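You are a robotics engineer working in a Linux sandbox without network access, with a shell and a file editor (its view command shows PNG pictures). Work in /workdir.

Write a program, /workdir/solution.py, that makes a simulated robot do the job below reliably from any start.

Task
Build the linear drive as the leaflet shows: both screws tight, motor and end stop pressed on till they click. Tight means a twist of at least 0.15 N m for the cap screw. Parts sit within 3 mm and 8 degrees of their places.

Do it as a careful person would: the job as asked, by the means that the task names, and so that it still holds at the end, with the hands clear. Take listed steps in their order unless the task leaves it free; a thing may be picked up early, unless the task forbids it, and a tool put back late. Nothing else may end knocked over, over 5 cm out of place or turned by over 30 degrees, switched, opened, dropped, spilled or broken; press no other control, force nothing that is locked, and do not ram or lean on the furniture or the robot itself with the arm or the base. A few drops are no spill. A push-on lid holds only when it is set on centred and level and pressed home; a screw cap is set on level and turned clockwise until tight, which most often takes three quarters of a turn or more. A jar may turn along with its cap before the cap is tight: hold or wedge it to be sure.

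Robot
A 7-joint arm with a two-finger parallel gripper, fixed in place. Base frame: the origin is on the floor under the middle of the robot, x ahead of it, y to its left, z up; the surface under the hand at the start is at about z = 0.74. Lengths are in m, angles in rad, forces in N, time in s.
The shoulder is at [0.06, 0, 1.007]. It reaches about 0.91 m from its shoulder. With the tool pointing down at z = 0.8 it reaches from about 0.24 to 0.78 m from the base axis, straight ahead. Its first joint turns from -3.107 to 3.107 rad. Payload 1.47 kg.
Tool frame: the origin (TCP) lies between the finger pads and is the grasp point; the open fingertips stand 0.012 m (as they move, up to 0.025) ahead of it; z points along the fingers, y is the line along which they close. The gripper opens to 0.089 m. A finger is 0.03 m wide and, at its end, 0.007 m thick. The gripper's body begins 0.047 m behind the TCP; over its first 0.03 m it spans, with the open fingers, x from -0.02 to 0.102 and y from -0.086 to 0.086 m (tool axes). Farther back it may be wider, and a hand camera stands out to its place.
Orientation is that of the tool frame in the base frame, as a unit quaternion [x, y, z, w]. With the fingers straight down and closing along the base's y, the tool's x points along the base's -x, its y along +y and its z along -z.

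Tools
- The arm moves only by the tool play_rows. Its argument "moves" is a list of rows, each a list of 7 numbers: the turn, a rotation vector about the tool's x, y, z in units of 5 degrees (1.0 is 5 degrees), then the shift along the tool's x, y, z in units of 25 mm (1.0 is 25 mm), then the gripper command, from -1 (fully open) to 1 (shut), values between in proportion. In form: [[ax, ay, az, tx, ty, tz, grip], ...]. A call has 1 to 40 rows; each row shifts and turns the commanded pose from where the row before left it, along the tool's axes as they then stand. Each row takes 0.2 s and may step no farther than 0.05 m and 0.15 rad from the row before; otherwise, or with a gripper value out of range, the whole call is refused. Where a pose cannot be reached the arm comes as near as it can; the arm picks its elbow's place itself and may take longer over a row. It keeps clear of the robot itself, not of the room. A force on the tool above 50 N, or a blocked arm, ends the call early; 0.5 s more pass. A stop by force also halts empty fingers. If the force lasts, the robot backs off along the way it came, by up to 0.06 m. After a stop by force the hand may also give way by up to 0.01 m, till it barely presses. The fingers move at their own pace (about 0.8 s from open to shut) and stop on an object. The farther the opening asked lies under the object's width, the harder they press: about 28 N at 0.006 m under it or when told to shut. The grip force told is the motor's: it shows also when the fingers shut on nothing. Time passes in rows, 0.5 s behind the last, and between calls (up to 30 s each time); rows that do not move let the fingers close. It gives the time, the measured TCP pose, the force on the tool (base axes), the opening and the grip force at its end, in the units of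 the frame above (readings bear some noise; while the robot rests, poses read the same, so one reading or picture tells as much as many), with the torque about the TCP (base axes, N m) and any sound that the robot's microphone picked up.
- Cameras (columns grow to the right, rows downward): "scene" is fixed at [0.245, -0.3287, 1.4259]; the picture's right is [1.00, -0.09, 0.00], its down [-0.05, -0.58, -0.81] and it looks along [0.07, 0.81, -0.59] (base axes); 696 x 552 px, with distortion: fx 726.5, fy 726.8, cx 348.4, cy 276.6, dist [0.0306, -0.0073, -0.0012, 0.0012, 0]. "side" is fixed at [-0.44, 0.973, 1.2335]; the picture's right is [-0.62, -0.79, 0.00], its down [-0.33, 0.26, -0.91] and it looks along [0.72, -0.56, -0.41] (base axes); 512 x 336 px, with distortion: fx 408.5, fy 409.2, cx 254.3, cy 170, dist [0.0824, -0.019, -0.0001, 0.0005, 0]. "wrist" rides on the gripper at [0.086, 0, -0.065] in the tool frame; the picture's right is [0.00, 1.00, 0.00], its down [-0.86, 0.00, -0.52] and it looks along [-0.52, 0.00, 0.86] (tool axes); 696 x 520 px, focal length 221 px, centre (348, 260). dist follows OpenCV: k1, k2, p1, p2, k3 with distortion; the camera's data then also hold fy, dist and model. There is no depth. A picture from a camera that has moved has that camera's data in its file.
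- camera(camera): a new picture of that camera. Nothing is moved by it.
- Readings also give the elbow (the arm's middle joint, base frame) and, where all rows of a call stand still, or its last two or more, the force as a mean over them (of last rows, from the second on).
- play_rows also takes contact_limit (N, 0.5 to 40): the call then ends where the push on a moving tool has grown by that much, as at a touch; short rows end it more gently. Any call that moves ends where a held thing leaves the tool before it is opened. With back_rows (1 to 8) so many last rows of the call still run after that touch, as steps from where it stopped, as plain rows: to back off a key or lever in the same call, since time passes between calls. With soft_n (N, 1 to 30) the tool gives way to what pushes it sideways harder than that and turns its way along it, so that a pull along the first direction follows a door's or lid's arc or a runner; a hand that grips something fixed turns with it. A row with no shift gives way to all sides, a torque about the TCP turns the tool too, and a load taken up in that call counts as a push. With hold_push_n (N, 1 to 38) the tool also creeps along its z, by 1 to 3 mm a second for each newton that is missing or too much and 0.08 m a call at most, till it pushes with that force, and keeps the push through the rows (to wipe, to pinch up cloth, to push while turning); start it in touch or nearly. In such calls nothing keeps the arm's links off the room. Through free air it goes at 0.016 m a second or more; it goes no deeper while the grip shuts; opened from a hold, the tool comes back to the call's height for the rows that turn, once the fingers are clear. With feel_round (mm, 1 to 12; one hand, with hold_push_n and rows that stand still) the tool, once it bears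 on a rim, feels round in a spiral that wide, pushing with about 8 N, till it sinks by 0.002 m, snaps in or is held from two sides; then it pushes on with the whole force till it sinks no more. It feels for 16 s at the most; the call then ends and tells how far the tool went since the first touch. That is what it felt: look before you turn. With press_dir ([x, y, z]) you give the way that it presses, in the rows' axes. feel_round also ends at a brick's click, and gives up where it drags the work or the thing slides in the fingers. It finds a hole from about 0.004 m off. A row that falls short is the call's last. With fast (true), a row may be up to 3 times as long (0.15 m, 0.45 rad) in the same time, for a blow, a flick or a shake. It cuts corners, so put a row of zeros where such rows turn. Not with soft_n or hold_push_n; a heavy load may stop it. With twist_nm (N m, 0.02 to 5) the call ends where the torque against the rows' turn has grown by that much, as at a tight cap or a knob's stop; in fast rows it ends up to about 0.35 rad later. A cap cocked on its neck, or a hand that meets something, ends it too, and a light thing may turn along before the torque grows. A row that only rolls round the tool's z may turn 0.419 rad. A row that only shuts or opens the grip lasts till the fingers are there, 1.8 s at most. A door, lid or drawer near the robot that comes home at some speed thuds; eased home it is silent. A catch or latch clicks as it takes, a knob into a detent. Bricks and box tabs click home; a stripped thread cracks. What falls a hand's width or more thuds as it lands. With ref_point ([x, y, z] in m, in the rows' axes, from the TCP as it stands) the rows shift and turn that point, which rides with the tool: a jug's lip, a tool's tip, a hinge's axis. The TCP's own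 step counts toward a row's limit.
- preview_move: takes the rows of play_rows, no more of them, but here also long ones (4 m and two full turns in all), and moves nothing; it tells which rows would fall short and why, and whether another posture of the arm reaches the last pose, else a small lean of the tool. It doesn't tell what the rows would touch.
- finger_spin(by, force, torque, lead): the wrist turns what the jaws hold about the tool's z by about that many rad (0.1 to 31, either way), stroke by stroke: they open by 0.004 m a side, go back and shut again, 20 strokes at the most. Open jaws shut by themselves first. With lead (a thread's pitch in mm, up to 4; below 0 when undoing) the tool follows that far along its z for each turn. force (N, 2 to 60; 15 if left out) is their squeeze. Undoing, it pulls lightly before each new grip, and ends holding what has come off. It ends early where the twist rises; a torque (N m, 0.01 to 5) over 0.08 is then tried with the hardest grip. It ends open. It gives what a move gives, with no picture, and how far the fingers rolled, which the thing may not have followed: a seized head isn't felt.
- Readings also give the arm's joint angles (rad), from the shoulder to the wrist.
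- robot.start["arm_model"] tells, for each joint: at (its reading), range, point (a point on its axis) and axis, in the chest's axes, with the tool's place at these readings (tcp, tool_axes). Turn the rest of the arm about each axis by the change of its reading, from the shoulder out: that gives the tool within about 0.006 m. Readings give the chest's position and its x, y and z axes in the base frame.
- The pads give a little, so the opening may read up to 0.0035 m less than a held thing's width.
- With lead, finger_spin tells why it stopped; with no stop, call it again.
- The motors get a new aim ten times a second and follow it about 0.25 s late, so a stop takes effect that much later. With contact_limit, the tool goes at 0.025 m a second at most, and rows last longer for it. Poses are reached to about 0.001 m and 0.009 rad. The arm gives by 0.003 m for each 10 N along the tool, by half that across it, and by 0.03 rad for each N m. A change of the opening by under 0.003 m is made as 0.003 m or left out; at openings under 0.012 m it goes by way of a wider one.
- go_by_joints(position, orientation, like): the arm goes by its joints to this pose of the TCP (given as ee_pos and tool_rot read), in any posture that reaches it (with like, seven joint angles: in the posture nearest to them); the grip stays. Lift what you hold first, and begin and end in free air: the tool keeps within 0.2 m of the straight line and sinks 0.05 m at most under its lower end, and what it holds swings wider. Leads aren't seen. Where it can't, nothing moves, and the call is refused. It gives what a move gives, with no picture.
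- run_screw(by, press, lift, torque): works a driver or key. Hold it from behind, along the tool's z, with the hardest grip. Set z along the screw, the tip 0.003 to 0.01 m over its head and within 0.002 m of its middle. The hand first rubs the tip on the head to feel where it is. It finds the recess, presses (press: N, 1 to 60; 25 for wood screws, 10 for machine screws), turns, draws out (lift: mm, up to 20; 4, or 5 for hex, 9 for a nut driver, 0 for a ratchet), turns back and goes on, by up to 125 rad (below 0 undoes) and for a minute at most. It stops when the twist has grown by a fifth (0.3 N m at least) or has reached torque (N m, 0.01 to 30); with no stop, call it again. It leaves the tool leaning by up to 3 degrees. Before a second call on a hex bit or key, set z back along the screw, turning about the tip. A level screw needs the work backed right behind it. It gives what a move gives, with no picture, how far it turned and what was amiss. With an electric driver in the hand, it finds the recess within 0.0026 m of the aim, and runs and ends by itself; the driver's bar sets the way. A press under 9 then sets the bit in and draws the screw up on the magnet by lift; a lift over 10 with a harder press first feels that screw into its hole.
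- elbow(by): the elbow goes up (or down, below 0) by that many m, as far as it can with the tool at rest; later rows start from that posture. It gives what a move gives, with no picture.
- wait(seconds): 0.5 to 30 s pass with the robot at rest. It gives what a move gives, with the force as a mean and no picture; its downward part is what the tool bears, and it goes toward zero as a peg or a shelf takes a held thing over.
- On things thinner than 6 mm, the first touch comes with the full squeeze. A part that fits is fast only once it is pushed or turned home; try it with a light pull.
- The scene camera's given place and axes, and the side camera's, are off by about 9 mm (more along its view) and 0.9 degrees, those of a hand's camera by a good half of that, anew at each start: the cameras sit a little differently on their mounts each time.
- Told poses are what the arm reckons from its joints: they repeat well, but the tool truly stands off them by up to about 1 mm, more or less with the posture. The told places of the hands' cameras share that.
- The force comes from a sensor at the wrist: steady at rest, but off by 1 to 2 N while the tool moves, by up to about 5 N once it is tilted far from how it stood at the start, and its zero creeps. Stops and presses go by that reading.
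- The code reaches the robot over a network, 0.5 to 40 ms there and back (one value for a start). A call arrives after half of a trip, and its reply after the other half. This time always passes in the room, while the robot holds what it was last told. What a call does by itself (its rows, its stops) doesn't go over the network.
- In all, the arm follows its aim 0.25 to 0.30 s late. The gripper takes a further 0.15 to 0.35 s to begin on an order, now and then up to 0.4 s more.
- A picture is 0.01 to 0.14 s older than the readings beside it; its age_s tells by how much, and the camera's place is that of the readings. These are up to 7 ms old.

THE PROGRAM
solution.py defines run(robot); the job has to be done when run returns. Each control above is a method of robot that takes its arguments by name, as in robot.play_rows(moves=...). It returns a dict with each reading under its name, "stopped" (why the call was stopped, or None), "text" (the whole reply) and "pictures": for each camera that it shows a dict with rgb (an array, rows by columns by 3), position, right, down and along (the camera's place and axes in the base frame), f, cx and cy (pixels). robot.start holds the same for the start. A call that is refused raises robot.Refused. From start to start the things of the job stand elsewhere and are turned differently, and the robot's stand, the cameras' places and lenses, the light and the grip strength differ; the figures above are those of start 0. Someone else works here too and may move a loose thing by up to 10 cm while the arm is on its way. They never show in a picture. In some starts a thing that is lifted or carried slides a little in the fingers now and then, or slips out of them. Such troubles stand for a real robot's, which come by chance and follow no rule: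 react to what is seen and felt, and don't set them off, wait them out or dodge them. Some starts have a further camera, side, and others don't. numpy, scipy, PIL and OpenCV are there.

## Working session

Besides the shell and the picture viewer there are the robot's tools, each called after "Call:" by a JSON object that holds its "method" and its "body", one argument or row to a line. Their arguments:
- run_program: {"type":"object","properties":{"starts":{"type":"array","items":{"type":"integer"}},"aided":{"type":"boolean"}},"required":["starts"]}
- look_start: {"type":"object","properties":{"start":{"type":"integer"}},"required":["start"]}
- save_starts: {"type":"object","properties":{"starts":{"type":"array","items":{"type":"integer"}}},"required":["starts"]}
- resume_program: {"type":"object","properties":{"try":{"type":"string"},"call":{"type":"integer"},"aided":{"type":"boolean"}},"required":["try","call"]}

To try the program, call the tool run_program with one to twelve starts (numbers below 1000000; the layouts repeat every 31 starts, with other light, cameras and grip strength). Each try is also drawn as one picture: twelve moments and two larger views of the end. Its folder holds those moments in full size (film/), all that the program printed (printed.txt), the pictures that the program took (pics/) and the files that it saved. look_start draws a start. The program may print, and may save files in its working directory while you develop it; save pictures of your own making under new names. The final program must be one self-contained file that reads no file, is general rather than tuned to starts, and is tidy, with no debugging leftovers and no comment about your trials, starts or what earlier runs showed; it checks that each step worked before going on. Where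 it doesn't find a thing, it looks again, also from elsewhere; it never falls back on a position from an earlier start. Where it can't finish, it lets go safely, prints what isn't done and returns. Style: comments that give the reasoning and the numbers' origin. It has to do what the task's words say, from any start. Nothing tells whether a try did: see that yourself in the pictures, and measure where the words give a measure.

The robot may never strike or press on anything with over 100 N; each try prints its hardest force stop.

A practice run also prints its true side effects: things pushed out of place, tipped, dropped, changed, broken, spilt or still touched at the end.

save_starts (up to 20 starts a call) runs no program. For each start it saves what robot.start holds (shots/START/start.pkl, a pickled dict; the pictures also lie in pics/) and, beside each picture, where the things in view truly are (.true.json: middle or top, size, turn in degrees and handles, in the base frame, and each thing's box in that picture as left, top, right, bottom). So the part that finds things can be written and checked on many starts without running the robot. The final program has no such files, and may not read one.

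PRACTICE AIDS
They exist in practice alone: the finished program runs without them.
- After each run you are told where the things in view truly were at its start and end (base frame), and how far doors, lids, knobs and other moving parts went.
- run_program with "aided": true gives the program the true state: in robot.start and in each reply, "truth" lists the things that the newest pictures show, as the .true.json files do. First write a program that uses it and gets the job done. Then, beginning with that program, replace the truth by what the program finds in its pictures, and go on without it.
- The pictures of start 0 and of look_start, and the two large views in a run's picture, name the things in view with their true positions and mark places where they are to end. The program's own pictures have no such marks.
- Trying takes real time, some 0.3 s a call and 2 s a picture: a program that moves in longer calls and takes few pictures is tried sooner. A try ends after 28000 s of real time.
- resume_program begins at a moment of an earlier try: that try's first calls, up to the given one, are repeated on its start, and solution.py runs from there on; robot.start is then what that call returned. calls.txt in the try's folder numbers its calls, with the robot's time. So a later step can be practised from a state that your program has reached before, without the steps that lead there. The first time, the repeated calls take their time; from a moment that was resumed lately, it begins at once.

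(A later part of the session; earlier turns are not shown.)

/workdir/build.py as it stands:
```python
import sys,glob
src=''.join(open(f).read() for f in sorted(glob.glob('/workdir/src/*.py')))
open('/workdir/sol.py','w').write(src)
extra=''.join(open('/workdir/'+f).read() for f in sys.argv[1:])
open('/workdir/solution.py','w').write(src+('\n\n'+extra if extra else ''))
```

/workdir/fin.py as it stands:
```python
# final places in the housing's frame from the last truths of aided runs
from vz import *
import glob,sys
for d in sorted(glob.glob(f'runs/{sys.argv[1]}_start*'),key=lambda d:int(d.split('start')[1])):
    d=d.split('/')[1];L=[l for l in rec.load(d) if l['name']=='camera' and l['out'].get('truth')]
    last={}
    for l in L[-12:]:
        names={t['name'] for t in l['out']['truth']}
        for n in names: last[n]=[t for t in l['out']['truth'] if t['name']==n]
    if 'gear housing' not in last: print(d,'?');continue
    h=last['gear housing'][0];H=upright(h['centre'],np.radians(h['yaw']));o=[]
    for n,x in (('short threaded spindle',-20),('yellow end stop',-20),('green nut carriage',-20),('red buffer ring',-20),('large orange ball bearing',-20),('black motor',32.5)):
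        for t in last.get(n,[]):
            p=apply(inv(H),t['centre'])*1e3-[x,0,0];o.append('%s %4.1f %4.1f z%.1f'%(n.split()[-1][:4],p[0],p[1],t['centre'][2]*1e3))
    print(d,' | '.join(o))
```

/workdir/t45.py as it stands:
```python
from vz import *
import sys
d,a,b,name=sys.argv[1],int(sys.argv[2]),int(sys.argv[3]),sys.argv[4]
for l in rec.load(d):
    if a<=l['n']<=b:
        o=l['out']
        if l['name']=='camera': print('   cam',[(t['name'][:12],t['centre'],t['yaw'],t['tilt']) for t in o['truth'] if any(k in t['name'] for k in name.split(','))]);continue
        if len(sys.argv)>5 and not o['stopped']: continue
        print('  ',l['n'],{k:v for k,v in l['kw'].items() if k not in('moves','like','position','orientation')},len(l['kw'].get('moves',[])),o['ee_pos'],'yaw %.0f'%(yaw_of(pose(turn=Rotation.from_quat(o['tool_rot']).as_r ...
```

```bash
cd /workdir && python fin.py 042; for s in 291 254; do echo == $s; grep -B8 -A8 "FORCED key\|!!" runs/042_start$s/log.txt | cut -c1-150; grep -A30 "FORCED motor" runs/042_start$s/log.txt | cut -c1-150; done
```

```text
042_start254 spin -1.0  0.0 z842.0 | stop -1.0 -2.0 z929.0 | carr -1.0  0.0 z835.0 | ring  0.0  0.0 z813.0 | bear  0.0  0.0 z802.0 | moto  0.5  0.0 z815.0
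042_start291 spin  0.2  1.4 z842.0 | stop -0.5  2.1 z929.0 | carr  0.2  1.4 z835.0 | ring -0.5  0.7 z813.0 | bear -0.5  0.7 z802.0 | moto  0.0  0.0 z815.0
== 291
      stroke 430 28 from [370.7 501.4 800.8] to [371.  501.4 799.5] yaw -54 T 0.02  
    433 626s hold err (0.4 -0.6 -0.1|-0 tilt 0/1) 
      stroke 440 28 from [370.7 501.3 804.7] to [371.2 501.2 803.8] yaw -54 T 0.01  
    443 644s hold err (-0.2 -0.2 0.2|-0 tilt 0/1) SLID [ 0.0188 -0.      4.5   ] 0.0
      stroke 450 14 from [370.6 501.4 803.2] to [371.3 501.1 799.4] yaw -53 T 0.02  
    453 659s hold err (0.1 -1.0 0.3|0 tilt 0/0) 
      stroke 460 28 from [370.4 501.4 804.1] to [371.1 500.7 802.7] yaw -54 T 0.02  
    463 677s hold err (0.4 -0.9 1.3|-0 tilt 0/1) SLID [0.0168 0.     4.5   ] 0.0
   !! 464 681s tighten Trouble('the key has slid in the fingers or misses the screw, which is not tight')
  PUT ASIDE key
    466 683s hold err (-1.3 -1.2 0.6|-1 tilt 0/3) SLID [-0.0167  0.      2.4999] -0.0
    474 696s hold err (1.9 -1.7 1.1|-0 tilt 0/2) 
    478 706s inserted h 0.6 lean -0 guide (0.1 0.4 -0.6|-0 tilt 0/0)
   482 711s LOOK AGAIN key [0.4601 0.3106 0.7986] lastfit 0.83 281 (2.1 -2.4 0.6|-1 tilt 0/3)
   closely key 1.69 [0.4581 0.3127 0.7974]
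   498 729s found key [0.4577 0.313  0.7979] (-0.3 -0.0 -0.1|-0 tilt 3/3)
  498 729s pick key [0.4577 0.313  0.7979] w 18 lean -3 cost 0.0
--
      stroke 611 28 from [236.8 530.3 797.6] to [237.4 529.8 796.3] yaw -54 T 0.02  
    614 935s hold err (0.0 -1.0 -0.5|-0 tilt 0/0) 
      stroke 621 28 from [237.1 530.2 796.4] to [237.4 530.  795.4] yaw -54 T 0.02  
    624 954s hold err (0.4 -0.7 -0.2|-0 tilt 0/0) 
      stroke 630 28 from [237.3 529.9 795.3] to [237.8 531.3 795.1] yaw 123 T 0.02  stopped in row 13: the torque grew by th
      stroke 631 13 from [237.8 531.3 795.1] to [237.9 531.3 795.1] yaw 9 T 0.04  stopped in row 8: the torque grew by the
    634 970s hold err (0.7 0.6 -0.6|0 tilt 0/0) 
    634 970s tight (-0.6 -0.1 0.5|0 tilt 0/0)
   FORCED key sag
    641 982s hold err (-0.5 0.7 14.0|0 tilt 0/0) 
    647 991s hold err (-0.1 0.8 14.0|1 tilt 0/0) 
    656 1008s inserted h -0.0 lean 0 guide (-0.1 0.1 -0.6|-0 tilt 0/0)
    inspect True 0.90 seat (-0.8 -0.3 -0.0|1 tilt 0/0)
    spindle (-0.8 -0.6 -0.0|0 tilt 1/1)
STEP 666 the orange bearing
666 1019s INSTALL orange bearing
  666 1019s pick orange bearing [0.134  0.6222 0.746 ] w 42 lean -46 cost 0.3
   FORCED motor sag
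    871 1357s hold err (-0.5 0.1 8.2|0 tilt 0/0) 
    880 1368s hold err (0.3 0.1 8.1|0 tilt 0/0) 
    889 1382s inserted h 1.2 lean -0 guide (0.2 0.0 -0.6|-0 tilt 0/0)
      press 25 [-0.1  0.8 -4.4] [-3.3  -7.97 19.95] snap None
      press 1 [ 0.  -0.3  0. ] [1.36 2.03 0.65] None None
    click ['snap']
STEP 895 the end stop
895 1393s INSTALL end stop
  895 1393s pick end stop [0.3672 0.1927 0.749 ] w 26 lean 0 cost 0.1
   picked w 0.0255 F 28 err (0.2 0.1 0.0|0 tilt 0/0) share 0.86
    915 1421s hold err (0.2 -0.3 -0.2|0 tilt 0/1) SLID [-0.0208 -0.      4.5   ] -0.0
    921 1428s inserted h 8.5 lean -0 guide (0.2 -0.0 -0.6|-0 tilt 0/0)
      press 20 [  1.3   2.5 -10.5] [-0.43 -1.19 15.47] snap None
      press 1 [-1.1 -2.3 -0.1] [0.74 1.12 3.46] None None
    click ['snap']
    end stop off [0.4 2.3 0. ] share 0.78 seen (-0.4 -0.5 -1.0|0 tilt 0/1)
   FORCED end stop seen off
    end stop off [1.3 1.4 0. ] share 0.77 seen (0.5 -0.0 -1.0|0 tilt 0/1)
END 955 1475.8 cpu 247 MB 299
== 254
      stroke 505 28 from [493.6  57.6 800.9] to [493.8  57.5 796.2] yaw -54 T 0.02  
    508 784s hold err (-0.1 -0.2 -0.9|0 tilt 0/0) 
      stroke 515 28 from [494.3  57.8 800.3] to [493.8  57.5 798.9] yaw -54 T 0.02  
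    518 802s hold err (0.4 -0.3 -0.4|-0 tilt 1/1) 
      stroke 522 28 from [493.9  57.8 798.9] to [494.5  57.7 794.6] yaw -106 T 0.01  stopped in row 24: the torque grew by th
      stroke 523 13 from [494.5  57.7 794.6] to [494.1  57.8 794.5] yaw 6 T 0.04  stopped in row 6: the torque grew by the
    526 818s hold err (0.6 -0.5 -1.0|0 tilt 0/0) 
    526 818s tight (1.0 0.3 0.5|0 tilt 0/0)
   FORCED key sag
    535 838s hold err (0.5 0.1 13.7|0 tilt 0/0) 
    543 850s hold err (0.4 0.5 13.4|1 tilt 0/0) 
    552 867s inserted h 0.2 lean 0 guide (0.7 0.9 -0.6|-0 tilt 0/0)
    inspect True 0.63 seat (0.2 3.0 -0.0|-0 tilt 0/4)
    spindle (0.8 1.0 -0.0|0 tilt 1/1)
STEP 565 the orange bearing
565 884s INSTALL orange bearing
  565 884s pick orange bearing [0.2904 0.1525 0.746 ] w 42 lean -46 cost 0.3
--
   picked w 0.0460 F 27 err (0.3 0.5 0.0|0 tilt 0/0) share 0.80
    624 986s hold err (0.3 0.9 -0.5|0 tilt 0/0) 
    630 999s inserted h -0.1 lean -38 guide (-0.0 0.9 -0.6|-0 tilt 0/0)
    inspect True 0.40 seat (0.1 -0.2 0.0|0 tilt 0/0)
STEP 634 the half nuts
634 1007s INSTALL half nut
  634 1007s pick half nut [0.4893 0.1722 0.753 ] w 29 lean -38 cost 1.9
   picked w 0.0292 F 28 err (0.0 0.2 0.0|-1 tilt 0/0) share 0.83
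   !! REFUSED go_by_joints [0.483 0.086 0.867] [-0.3  -0.07  0.26  2.8  -0.8  -0.32 -2.64] from [0.288, -0.072, 0.019, 2.503, -0.482, 0.482, -1.55] it
    659 1045s hold err (-0.0 -0.1 0.0|-0 tilt 0/1) 
    666 1057s inserted h 0.1 lean -38 guide (1.5 0.7 -0.6|-0 tilt 0/0)
    inspect True 0.71 seat (-0.6 -0.4 0.0|-1 tilt 0/0)
670 1065s INSTALL half nut
  670 1065s pick half nut [ 0.3898 -0.0863  0.753 ] w 30 lean -30 cost 1.3
   picked w 0.0300 F 28 err (0.7 -0.4 -0.0|-1 tilt 0/0) share 0.85
    694 1099s hold err (0.1 1.0 0.0|-2 tilt 0/0) 
    703 1114s inserted h 0.1 lean -30 guide (0.9 0.8 -0.6|-0 tilt 0/0)
   FORCED motor sag
    779 1232s hold err (-0.2 -0.0 13.5|0 tilt 0/0) 
    784 1238s hold err (-0.2 0.2 14.4|0 tilt 0/0) 
    790 1249s inserted h 1.4 lean 15 guide (0.1 1.1 -0.6|-0 tilt 0/0)
      press 25 [ 1.1 -0.8 -3.1] [-10.04   0.03  20.29] snap None
      press 1 [-0.3  0.2  0. ] [-1.97 -2.14  0.49] None None
    click ['snap']
STEP 796 the end stop
796 1260s INSTALL end stop
  796 1260s pick end stop [ 0.6664 -0.1528  0.749 ] w 26 lean 0 cost 0.1
   picked w 0.0260 F 28 err (0.3 -0.1 -0.0|0 tilt 0/0) share 0.81
    813 1285s hold err (0.1 0.4 0.1|0 tilt 0/0) 
    821 1294s inserted h 7.8 lean 0 guide (0.8 0.9 -0.6|0 tilt 0/0)
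      press 20 [ 3.4 -0.3 -7.7] [-2.87 -0.53 16.38] snap None
      press 1 [-2.7  0.1  0.4] [-0.02 -0.54  3.36] None None
    click ['snap']
    end stop off [ 2. -0.  0.] share 0.82 seen (0.8 -0.1 -1.0|0 tilt 0/1)
   FORCED end stop seen off
    end stop off [-2.2  1.5  0. ] share 0.73 seen (0.6 0.3 -1.0|0 tilt 0/1)
    end stop off [-2.3  1.   0. ] share 0.80 seen (0.7 0.9 -1.0|0 tilt 0/1)
END 876 1367.6 cpu 225 MB 295
```

```bash
cd /workdir && python t45.py 042_start254 818 876 "end stop,spindle" 2>&1 | cut -c1-200; python t45.py 042_start291 918 955 "end stop,spindle" 2>&1 | cut -c1-200
```

```text
   818 {'contact_limit': 4} 3 [0.5307, 0.0212, 0.9655] yaw -135 [-0.8, -0.1, -0.6]  
   819 {'contact_limit': 6} 2 [0.5306, 0.0199, 0.9661] yaw -135 [-0.6, -0.2, -0.5]  
   820 {'contact_limit': 6} 2 [0.531, 0.0209, 0.966] yaw -135 [-0.6, -0.4, -0.4]  
   821 {'contact_limit': 5} 6 [0.5308, 0.0213, 0.9566] yaw -135 [-0.5, -0.4, -0.5]  
   822 {'hold_push_n': 20, 'press_dir': [-0.0026127798318180016, 0.0010814949418623734, 0.9999960018671279]} 15 [0.5342, 0.021, 0.9489] yaw -135 [-3.6, -0.6, 19.3] snap 
   823 {'hold_push_n': 1, 'press_dir': [0.009562486246423682, 0.008282153359873408, 0.9999199791945907]} 10 [0.5315, 0.0211, 0.9493] yaw -135 [0.2, -0.8, 2.0]  
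   824 {} 2 [0.5307, 0.0212, 0.9477] yaw -135 [-0.8, -0.1, -0.5]  
   cam [('short thread', [0.531, 0.02, 0.842], -87.0, 1), ('yellow end s', [0.532, 0.021, 0.929], -47.0, 1)]
   826 {'contact_limit': 8} 11 [0.5308, 0.0211, 0.9988] yaw -135 [-0.7, -0.2, -0.3]  
   cam [('short thread', [0.531, 0.02, 0.842], -87.0, 1), ('yellow end s', [0.532, 0.021, 0.929], -47.0, 1)]
   828 {} 0 [0.5575, 0.0674, 0.9734] yaw -120 [-0.8, -0.3, -0.4]  
   829 {} 1 [0.5574, 0.0669, 0.9737] yaw -120 [-0.6, -0.4, -0.5]  
   cam [('short thread', [0.531, 0.02, 0.842], -87.0, 1), ('yellow end s', [0.532, 0.021, 0.929], -47.0, 1)]
   831 {} 0 [0.5372, 0.0367, 0.9735] yaw -65 [-0.9, -0.4, -0.4]  
   832 {} 0 [0.5164, 0.0087, 0.9728] yaw -10 [-0.7, -0.2, -0.4]  
   833 {} 0 [0.4938, -0.0168, 0.9735] yaw 45 [-0.8, -0.1, -0.5]  
   834 {} 1 [0.4938, -0.0166, 0.9734] yaw 45 [-0.8, -0.4, -0.4]  
   cam [('short thread', [0.531, 0.02, 0.842], -87.0, 1), ('yellow end s', [0.532, 0.021, 0.929], -47.0, 1)]
   836 {} 2 [0.4938, -0.0166, 0.9735] yaw 45 [-0.9, -0.4, -0.5]  
   837 {} 0 [0.5145, 0.0001, 0.9738] yaw 8 [-0.8, -0.3, -0.4]  
   838 {} 0 [0.5347, 0.0185, 0.974] yaw -30 [-0.7, -0.2, -0.6]  
   839 {} 1 [0.5348, 0.0184, 0.9737] yaw -30 [-0.6, -0.4, -0.4]  
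   840 {'contact_limit': 4} 6 [0.5343, 0.0182, 0.9491] yaw -30 [-0.8, -0.3, -0.5]  
   841 {} 2 [0.5343, 0.0182, 0.9491] yaw -30 [-0.7, -0.1, -0.6]  
   842 {'contact_limit': 6} 2 [0.5314, 0.021, 0.9489] yaw -30 [0.5, -0.7, 1.0]  
   843 {'contact_limit': 6} 2 [0.5309, 0.0212, 0.9489] yaw -30 [0.7, -0.8, 1.9]  
   844 {'contact_limit': 6} 2 [0.5309, 0.021, 0.949] yaw -30 [-0.2, 0.0, 2.4]  
   845 {} 2 [0.5306, 0.0205, 0.9484] yaw -30 [-0.7, -0.5, -0.5]  
   846 {'contact_limit': 8} 11 [0.5306, 0.0205, 0.9985] yaw -30 [-0.8, -0.3, -0.6]  
   847 {} 0 [0.4851, 0.0469, 0.9737] yaw -30 [-0.7, -0.4, -0.4]  
   848 {} 1 [0.4851, 0.0468, 0.9736] yaw -30 [-0.6, -0.1, -0.5]  
   cam [('short thread', [0.529, 0.021, 0.842], -86.0, 1), ('yellow end s', [0.528, 0.022, 0.929], -46.0, 1)]
   850 {} 0 [0.5135, 0.0282, 0.9731] yaw 25 [-0.9, 0.1, -0.4]  
   851 {} 0 [0.5415, 0.0072, 0.9733] yaw 80 [-0.5, -0.2, -0.5]  
   852 {} 0 [0.5689, -0.0161, 0.9735] yaw 135 [-0.7, -0.1, -0.4]  
   853 {} 1 [0.5685, -0.0161, 0.9737] yaw 135 [-0.6, -0.1, -0.3]  
   cam [('short thread', [0.529, 0.021, 0.842], -86.0, 1), ('yellow end s', [0.528, 0.022, 0.929], -46.0, 1)]
   855 {} 2 [0.5686, -0.0161, 0.9737] yaw 135 [-0.6, -0.3, -0.4]  
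   856 {} 0 [0.5551, -0.0027, 0.9747] yaw 80 [-0.6, -0.3, -0.6]  
   857 {} 0 [0.5423, 0.0105, 0.9745] yaw 25 [-0.7, 0.0, -0.5]  
   858 {} 0 [0.5285, 0.0221, 0.9736] yaw -30 [-0.7, -0.3, -0.6]  
   859 {} 1 [0.5286, 0.0219, 0.9736] yaw -30 [-0.5, -0.2, -0.6]  
   860 {} 2 [0.5286, 0.0219, 0.9736] yaw -30 [-0.8, -0.1, -0.5]  
   861 {} 2 [0.5292, 0.0231, 0.9736] yaw -30 [-0.4, -0.3, -0.4]  
   862 {} 2 [0.5278, 0.0219, 0.9742] yaw -29 [-0.6, -0.3, -0.4]  
   863 {} 2 [0.529, 0.0228, 0.9746] yaw -30 [-0.5, -0.2, -0.5]  
   864 {'contact_limit': 4} 7 [0.5284, 0.0222, 0.9485] yaw -30 [-0.4, -0.1, -0.2]  
   865 {} 2 [0.5284, 0.0222, 0.9486] yaw -30 [-0.6, -0.2, -0.5]  
   866 {'contact_limit': 6} 2 [0.5311, 0.0211, 0.9487] yaw -30 [-1.0, -0.2, 0.1]  
   867 {} 2 [0.531, 0.021, 0.9487] yaw -30 [-0.7, -0.3, -0.3]  
   868 {'contact_limit': 8} 12 [0.5311, 0.0208, 0.9985] yaw -30 [-0.4, -0.1, -0.3]  
   869 {} 0 [0.4845, 0.0473, 0.9734] yaw -30 [-0.1, -0.2, -0.3]  
   870 {} 1 [0.4848, 0.0472, 0.9737] yaw -30 [-0.5, -0.3, -0.5]  
   cam [('short thread', [0.53, 0.021, 0.842], -87.0, 1), ('yellow end s', [0.528, 0.021, 0.929], -46.0, 1)]
   872 {} 0 [0.5136, 0.0281, 0.9729] yaw 25 [-0.6, -0.1, -0.2]  
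   873 {} 0 [0.5415, 0.0073, 0.9737] yaw 80 [-0.7, -0.2, -0.4]  
   874 {} 0 [0.5682, -0.016, 0.9738] yaw 135 [-0.9, -0.3, 0.0]  
   875 {} 1 [0.5684, -0.0163, 0.9735] yaw 135 [-0.7, 0.0, -0.5]  
   cam [('short thread', [0.53, 0.021, 0.842], -87.0, 1), ('yellow end s', [0.528, 0.021, 0.929], -46.0, 1)]
   918 {'contact_limit': 12} 2 [0.2908, 0.5302, 0.973] yaw 164 [0.5, 0.3, 0.0]  
   919 {'contact_limit': 12} 2 [0.2918, 0.5297, 0.9726] yaw 164 [0.5, 0.3, 0.1]  
   920 {'contact_limit': 4} 2 [0.2911, 0.5302, 0.9704] yaw 164 [0.6, 0.3, 0.1]  
   921 {'contact_limit': 5} 6 [0.2909, 0.5303, 0.9617] yaw 164 [0.4, 0.1, 0.3]  
   922 {'hold_push_n': 20, 'press_dir': [0.004233536082000782, 0.0014371635708017249, 0.999990005816615]} 15 [0.2922, 0.5328, 0.9512] yaw 164 [-0.5, -1.5, 19.0] snap 
   923 {'hold_push_n': 1, 'press_dir': [0.005765774411076895, -0.016929465226422538, 0.9998400617361695]} 10 [0.2911, 0.5305, 0.9511] yaw 164 [0.8, 1.1, 0.3]  
   924 {} 2 [0.2911, 0.5304, 0.9509] yaw 164 [0.4, 0.2, 0.1]  
   cam [('short thread', [0.29, 0.531, 0.842], 2.0, 1), ('yellow end s', [0.291, 0.533, 0.929], 21.0, 1)]
   926 {'contact_limit': 8} 12 [0.2911, 0.5304, 1.0006] yaw 164 [0.5, 0.3, 0.0]  
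   cam [('short thread', [0.29, 0.531, 0.842], 2.0, 1), ('yellow end s', [0.291, 0.533, 0.929], 21.0, 1)]
   928 {} 0 [0.328, 0.5035, 0.9751] yaw 150 [0.6, 0.5, 0.3]  
   929 {} 1 [0.3285, 0.5032, 0.975] yaw 150 [0.4, 0.5, 0.4]  
   cam [('short thread', [0.29, 0.531, 0.842], 2.0, 1), ('yellow end s', [0.291, 0.533, 0.929], 21.0, 1)]
   931 {} 0 [0.3019, 0.519, 0.9746] yaw 95 [0.5, 0.4, 0.3]  
   932 {} 0 [0.2736, 0.5339, 0.9748] yaw 40 [0.5, 0.7, -0.2]  
   933 {} 0 [0.2461, 0.5463, 0.9751] yaw -15 [0.7, 0.1, -0.2]  
   934 {} 1 [0.2459, 0.5463, 0.9748] yaw -15 [0.7, 0.1, -0.2]  
   cam [('short thread', [0.29, 0.531, 0.842], 2.0, 1), ('yellow end s', [0.291, 0.533, 0.929], 21.0, 1)]
   936 {} 2 [0.246, 0.5463, 0.9749] yaw -15 [0.7, 0.0, -0.1]  
   937 {} 0 [0.2561, 0.5429, 0.9759] yaw 34 [0.6, 0.4, -0.1]  
   938 {} 0 [0.2673, 0.539, 0.9748] yaw 82 [0.6, 0.2, 0.2]  
   939 {} 0 [0.2782, 0.5349, 0.974] yaw 131 [0.5, 0.3, 0.0]  
   940 {} 0 [0.2886, 0.5304, 0.9741] yaw 180 [0.4, 0.5, 0.1]  
   941 {} 1 [0.2886, 0.5305, 0.9743] yaw 180 [0.4, 0.5, 0.1]  
   942 {'contact_limit': 4} 7 [0.2886, 0.5304, 0.9487] yaw 180 [0.5, 0.5, 0.3]  
   943 {} 2 [0.2886, 0.5305, 0.9488] yaw 180 [0.6, 0.6, 0.4]  
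   944 {'contact_limit': 6} 2 [0.2896, 0.5307, 0.9487] yaw 180 [-0.2, 0.5, 0.6]  
   945 {'contact_limit': 6} 2 [0.2902, 0.5303, 0.9489] yaw 179 [-0.2, 0.7, 0.2]  
   946 {} 2 [0.2901, 0.5304, 0.9489] yaw 179 [0.4, 0.3, 0.1]  
   947 {'contact_limit': 8} 11 [0.2909, 0.5303, 0.999] yaw 179 [0.6, 0.3, -0.1]  
   948 {} 0 [0.3335, 0.5152, 0.9743] yaw 165 [0.8, 0.7, 0.5]  
   949 {} 1 [0.3352, 0.5145, 0.9755] yaw 165 [0.6, 0.7, 0.3]  
   cam [('short thread', [0.291, 0.531, 0.842], 2.0, 1), ('yellow end s', [0.291, 0.532, 0.929], 21.0, 1)]
   951 {} 0 [0.3044, 0.5236, 0.975] yaw 110 [0.8, 0.5, 0.3]  
   952 {} 0 [0.2735, 0.5296, 0.9747] yaw 55 [0.7, 0.2, 0.0]  
   953 {} 0 [0.243, 0.5349, 0.9749] yaw 0 [0.7, 0.2, -0.1]  
   954 {} 1 [0.2432, 0.5349, 0.9748] yaw 0 [0.7, 0.1, -0.2]  
   cam [('short thread', [0.291, 0.531, 0.842], 2.0, 1), ('yellow end s', [0.291, 0.532, 0.929], 21.0, 1)]
```

```bash
cd /workdir && grep -n "def end_stop" -A75 src/g_job.py
```

```text
295:    def end_stop(self):
296-        """The arm gives outward as it presses, which can leave the spindle leaning by its play: it is set straight."""
297-        arm = self.arm
298-        stop = self.press_on("end stop", self.seat(SPINDLE_AXIS, 0, 179, 13, short=10, threaded=True), 20)
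299-        _, tools, dislike = GRIPS["end stop"][0]
300-
301-        def straighten():
302-            seen, shots = Thing(stop.name, stop.pose), self.views(stop.middle, 0.12, 2, (5, 20), skip=[stop])
303-            self.align(shots)
304-            settle(seen, shots, self.others(stop))
305-            off = seen.middle - stop.middle
306-            if norm(off) > next(allowed):
307-                tool = self.hover(seen.pose @ tools, 0.036, 0.025, [stop], dislike)
308-                self.expect(arm.line(tool, 5 * MM, contact_limit=4))
309-                arm.grip(0)
310-                arm.home_in(shifted(tool, -off), contact_limit=6)
311-                arm.grip(0.036)
312-                arm.rise(0.05, 5 * MM, contact_limit=8)
313-                return False
314-            return True
315-
316-        allowed = itertools.count(1.5 * MM, 0.5 * MM)           # the task allows 3 mm
317-        self.persist(straighten, 4)
318-
319-    def steps(self):
320-        on_spindle = functools.partial(self.build_in, threaded=True)
321-        return {
322-            "finding the parts": self.survey,
323-            "the black bearing": lambda: self.build_in("black bearing", SPINDLE_AXIS, 0, 11, 5),
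324-            "the gears": self.gears,
325-            "the spindle": self.spindle,
326-            "the cover": self.cover,
327-            "setting in the screws": lambda: [self.build_in("screw", *hole, 46, 6) for hole in SCREW_HOLES],
328-            "tightening the screws": self.screws,
329-            "the orange bearing": self.orange_bearing,
330-            "the ring": lambda: on_spindle("ring", SPINDLE_AXIS, 0, 68, 5, push=10),
331-            "the half nuts": self.half_nuts,
332-            "the carriage": lambda: on_spindle("carriage", SPINDLE_AXIS, 0, 78, 26, (0, 180), slack=5.5),
333-            "the motor": lambda: self.press_on(
334-                "motor", self.seat(PINION_AXIS, 0, 37, 15, sag=SAG, short=1, slack=3.3), 25),
335-            "the end stop": self.end_stop,
336-        }
337-
338-    def give_up(self):
339-        """Set down what the hand holds, if need be just where it is, and draw the hand up."""
340-        with contextlib.suppress(Exception):
341-            if self.arm.laden:
342-                self.put_aside()
343-        with contextlib.suppress(Trouble):
344-            if self.arm.laden:
345-                self.arm.rise(TABLE - SAG * MM - self.lowest(self.arm.pose), 8 * MM, contact_limit=4)
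346-        if self.held:
347-            self.let_go()
348-        self.arm.rise(max(1.0 - self.arm.pose[2, 3], 0.0), 0.01, contact_limit=10)
349-
350-
351-def run(robot):
352-    job = Job(robot)
353-    steps = job.steps()
354-    for name, step in list(steps.items()):
355-        try:
356-            step()
357-        except Exception as reason:                 # whatever it is, the hand must let go safely
358-            print(f"Stopped: {reason}. Not done: {', '.join(steps)}.")
359-            job.give_up()
360-            return
361-        del steps[name]
362-    print("The linear drive is built.")
```

```bash
cd /workdir && rm -rf src_v7 && cp -r src src_v7 && python build.py && awk 'length>120' solution.py | head; wc -l solution.py; grep -n -i -E "truth|start[0-9]|trial|debug|pickle|open\(" solution.py | head; python -c "import ast;ast.parse(open('/workdir/solution.py').read())"; python -m pyflakes solution.py 2>/dev/null | head; tail -5 solution.py
```

```text
2084 solution.py
793:        trial = Thing(thing.name, upright(thing.middle, yaw) @ pose(-thing.middle) @ thing.pose)
794:        share, count = fit(trial, shots, others, slide, min(period / 2, 15 * DEG), free=(1, 1, 0, 0, 0, period > 0))
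795:        tries.append((share * count / (count + 10), trial.pose))
            print(f"Stopped: {reason}. Not done: {', '.join(steps)}.")
            job.give_up()
            return
        del steps[name]
    print("The linear drive is built.")
```

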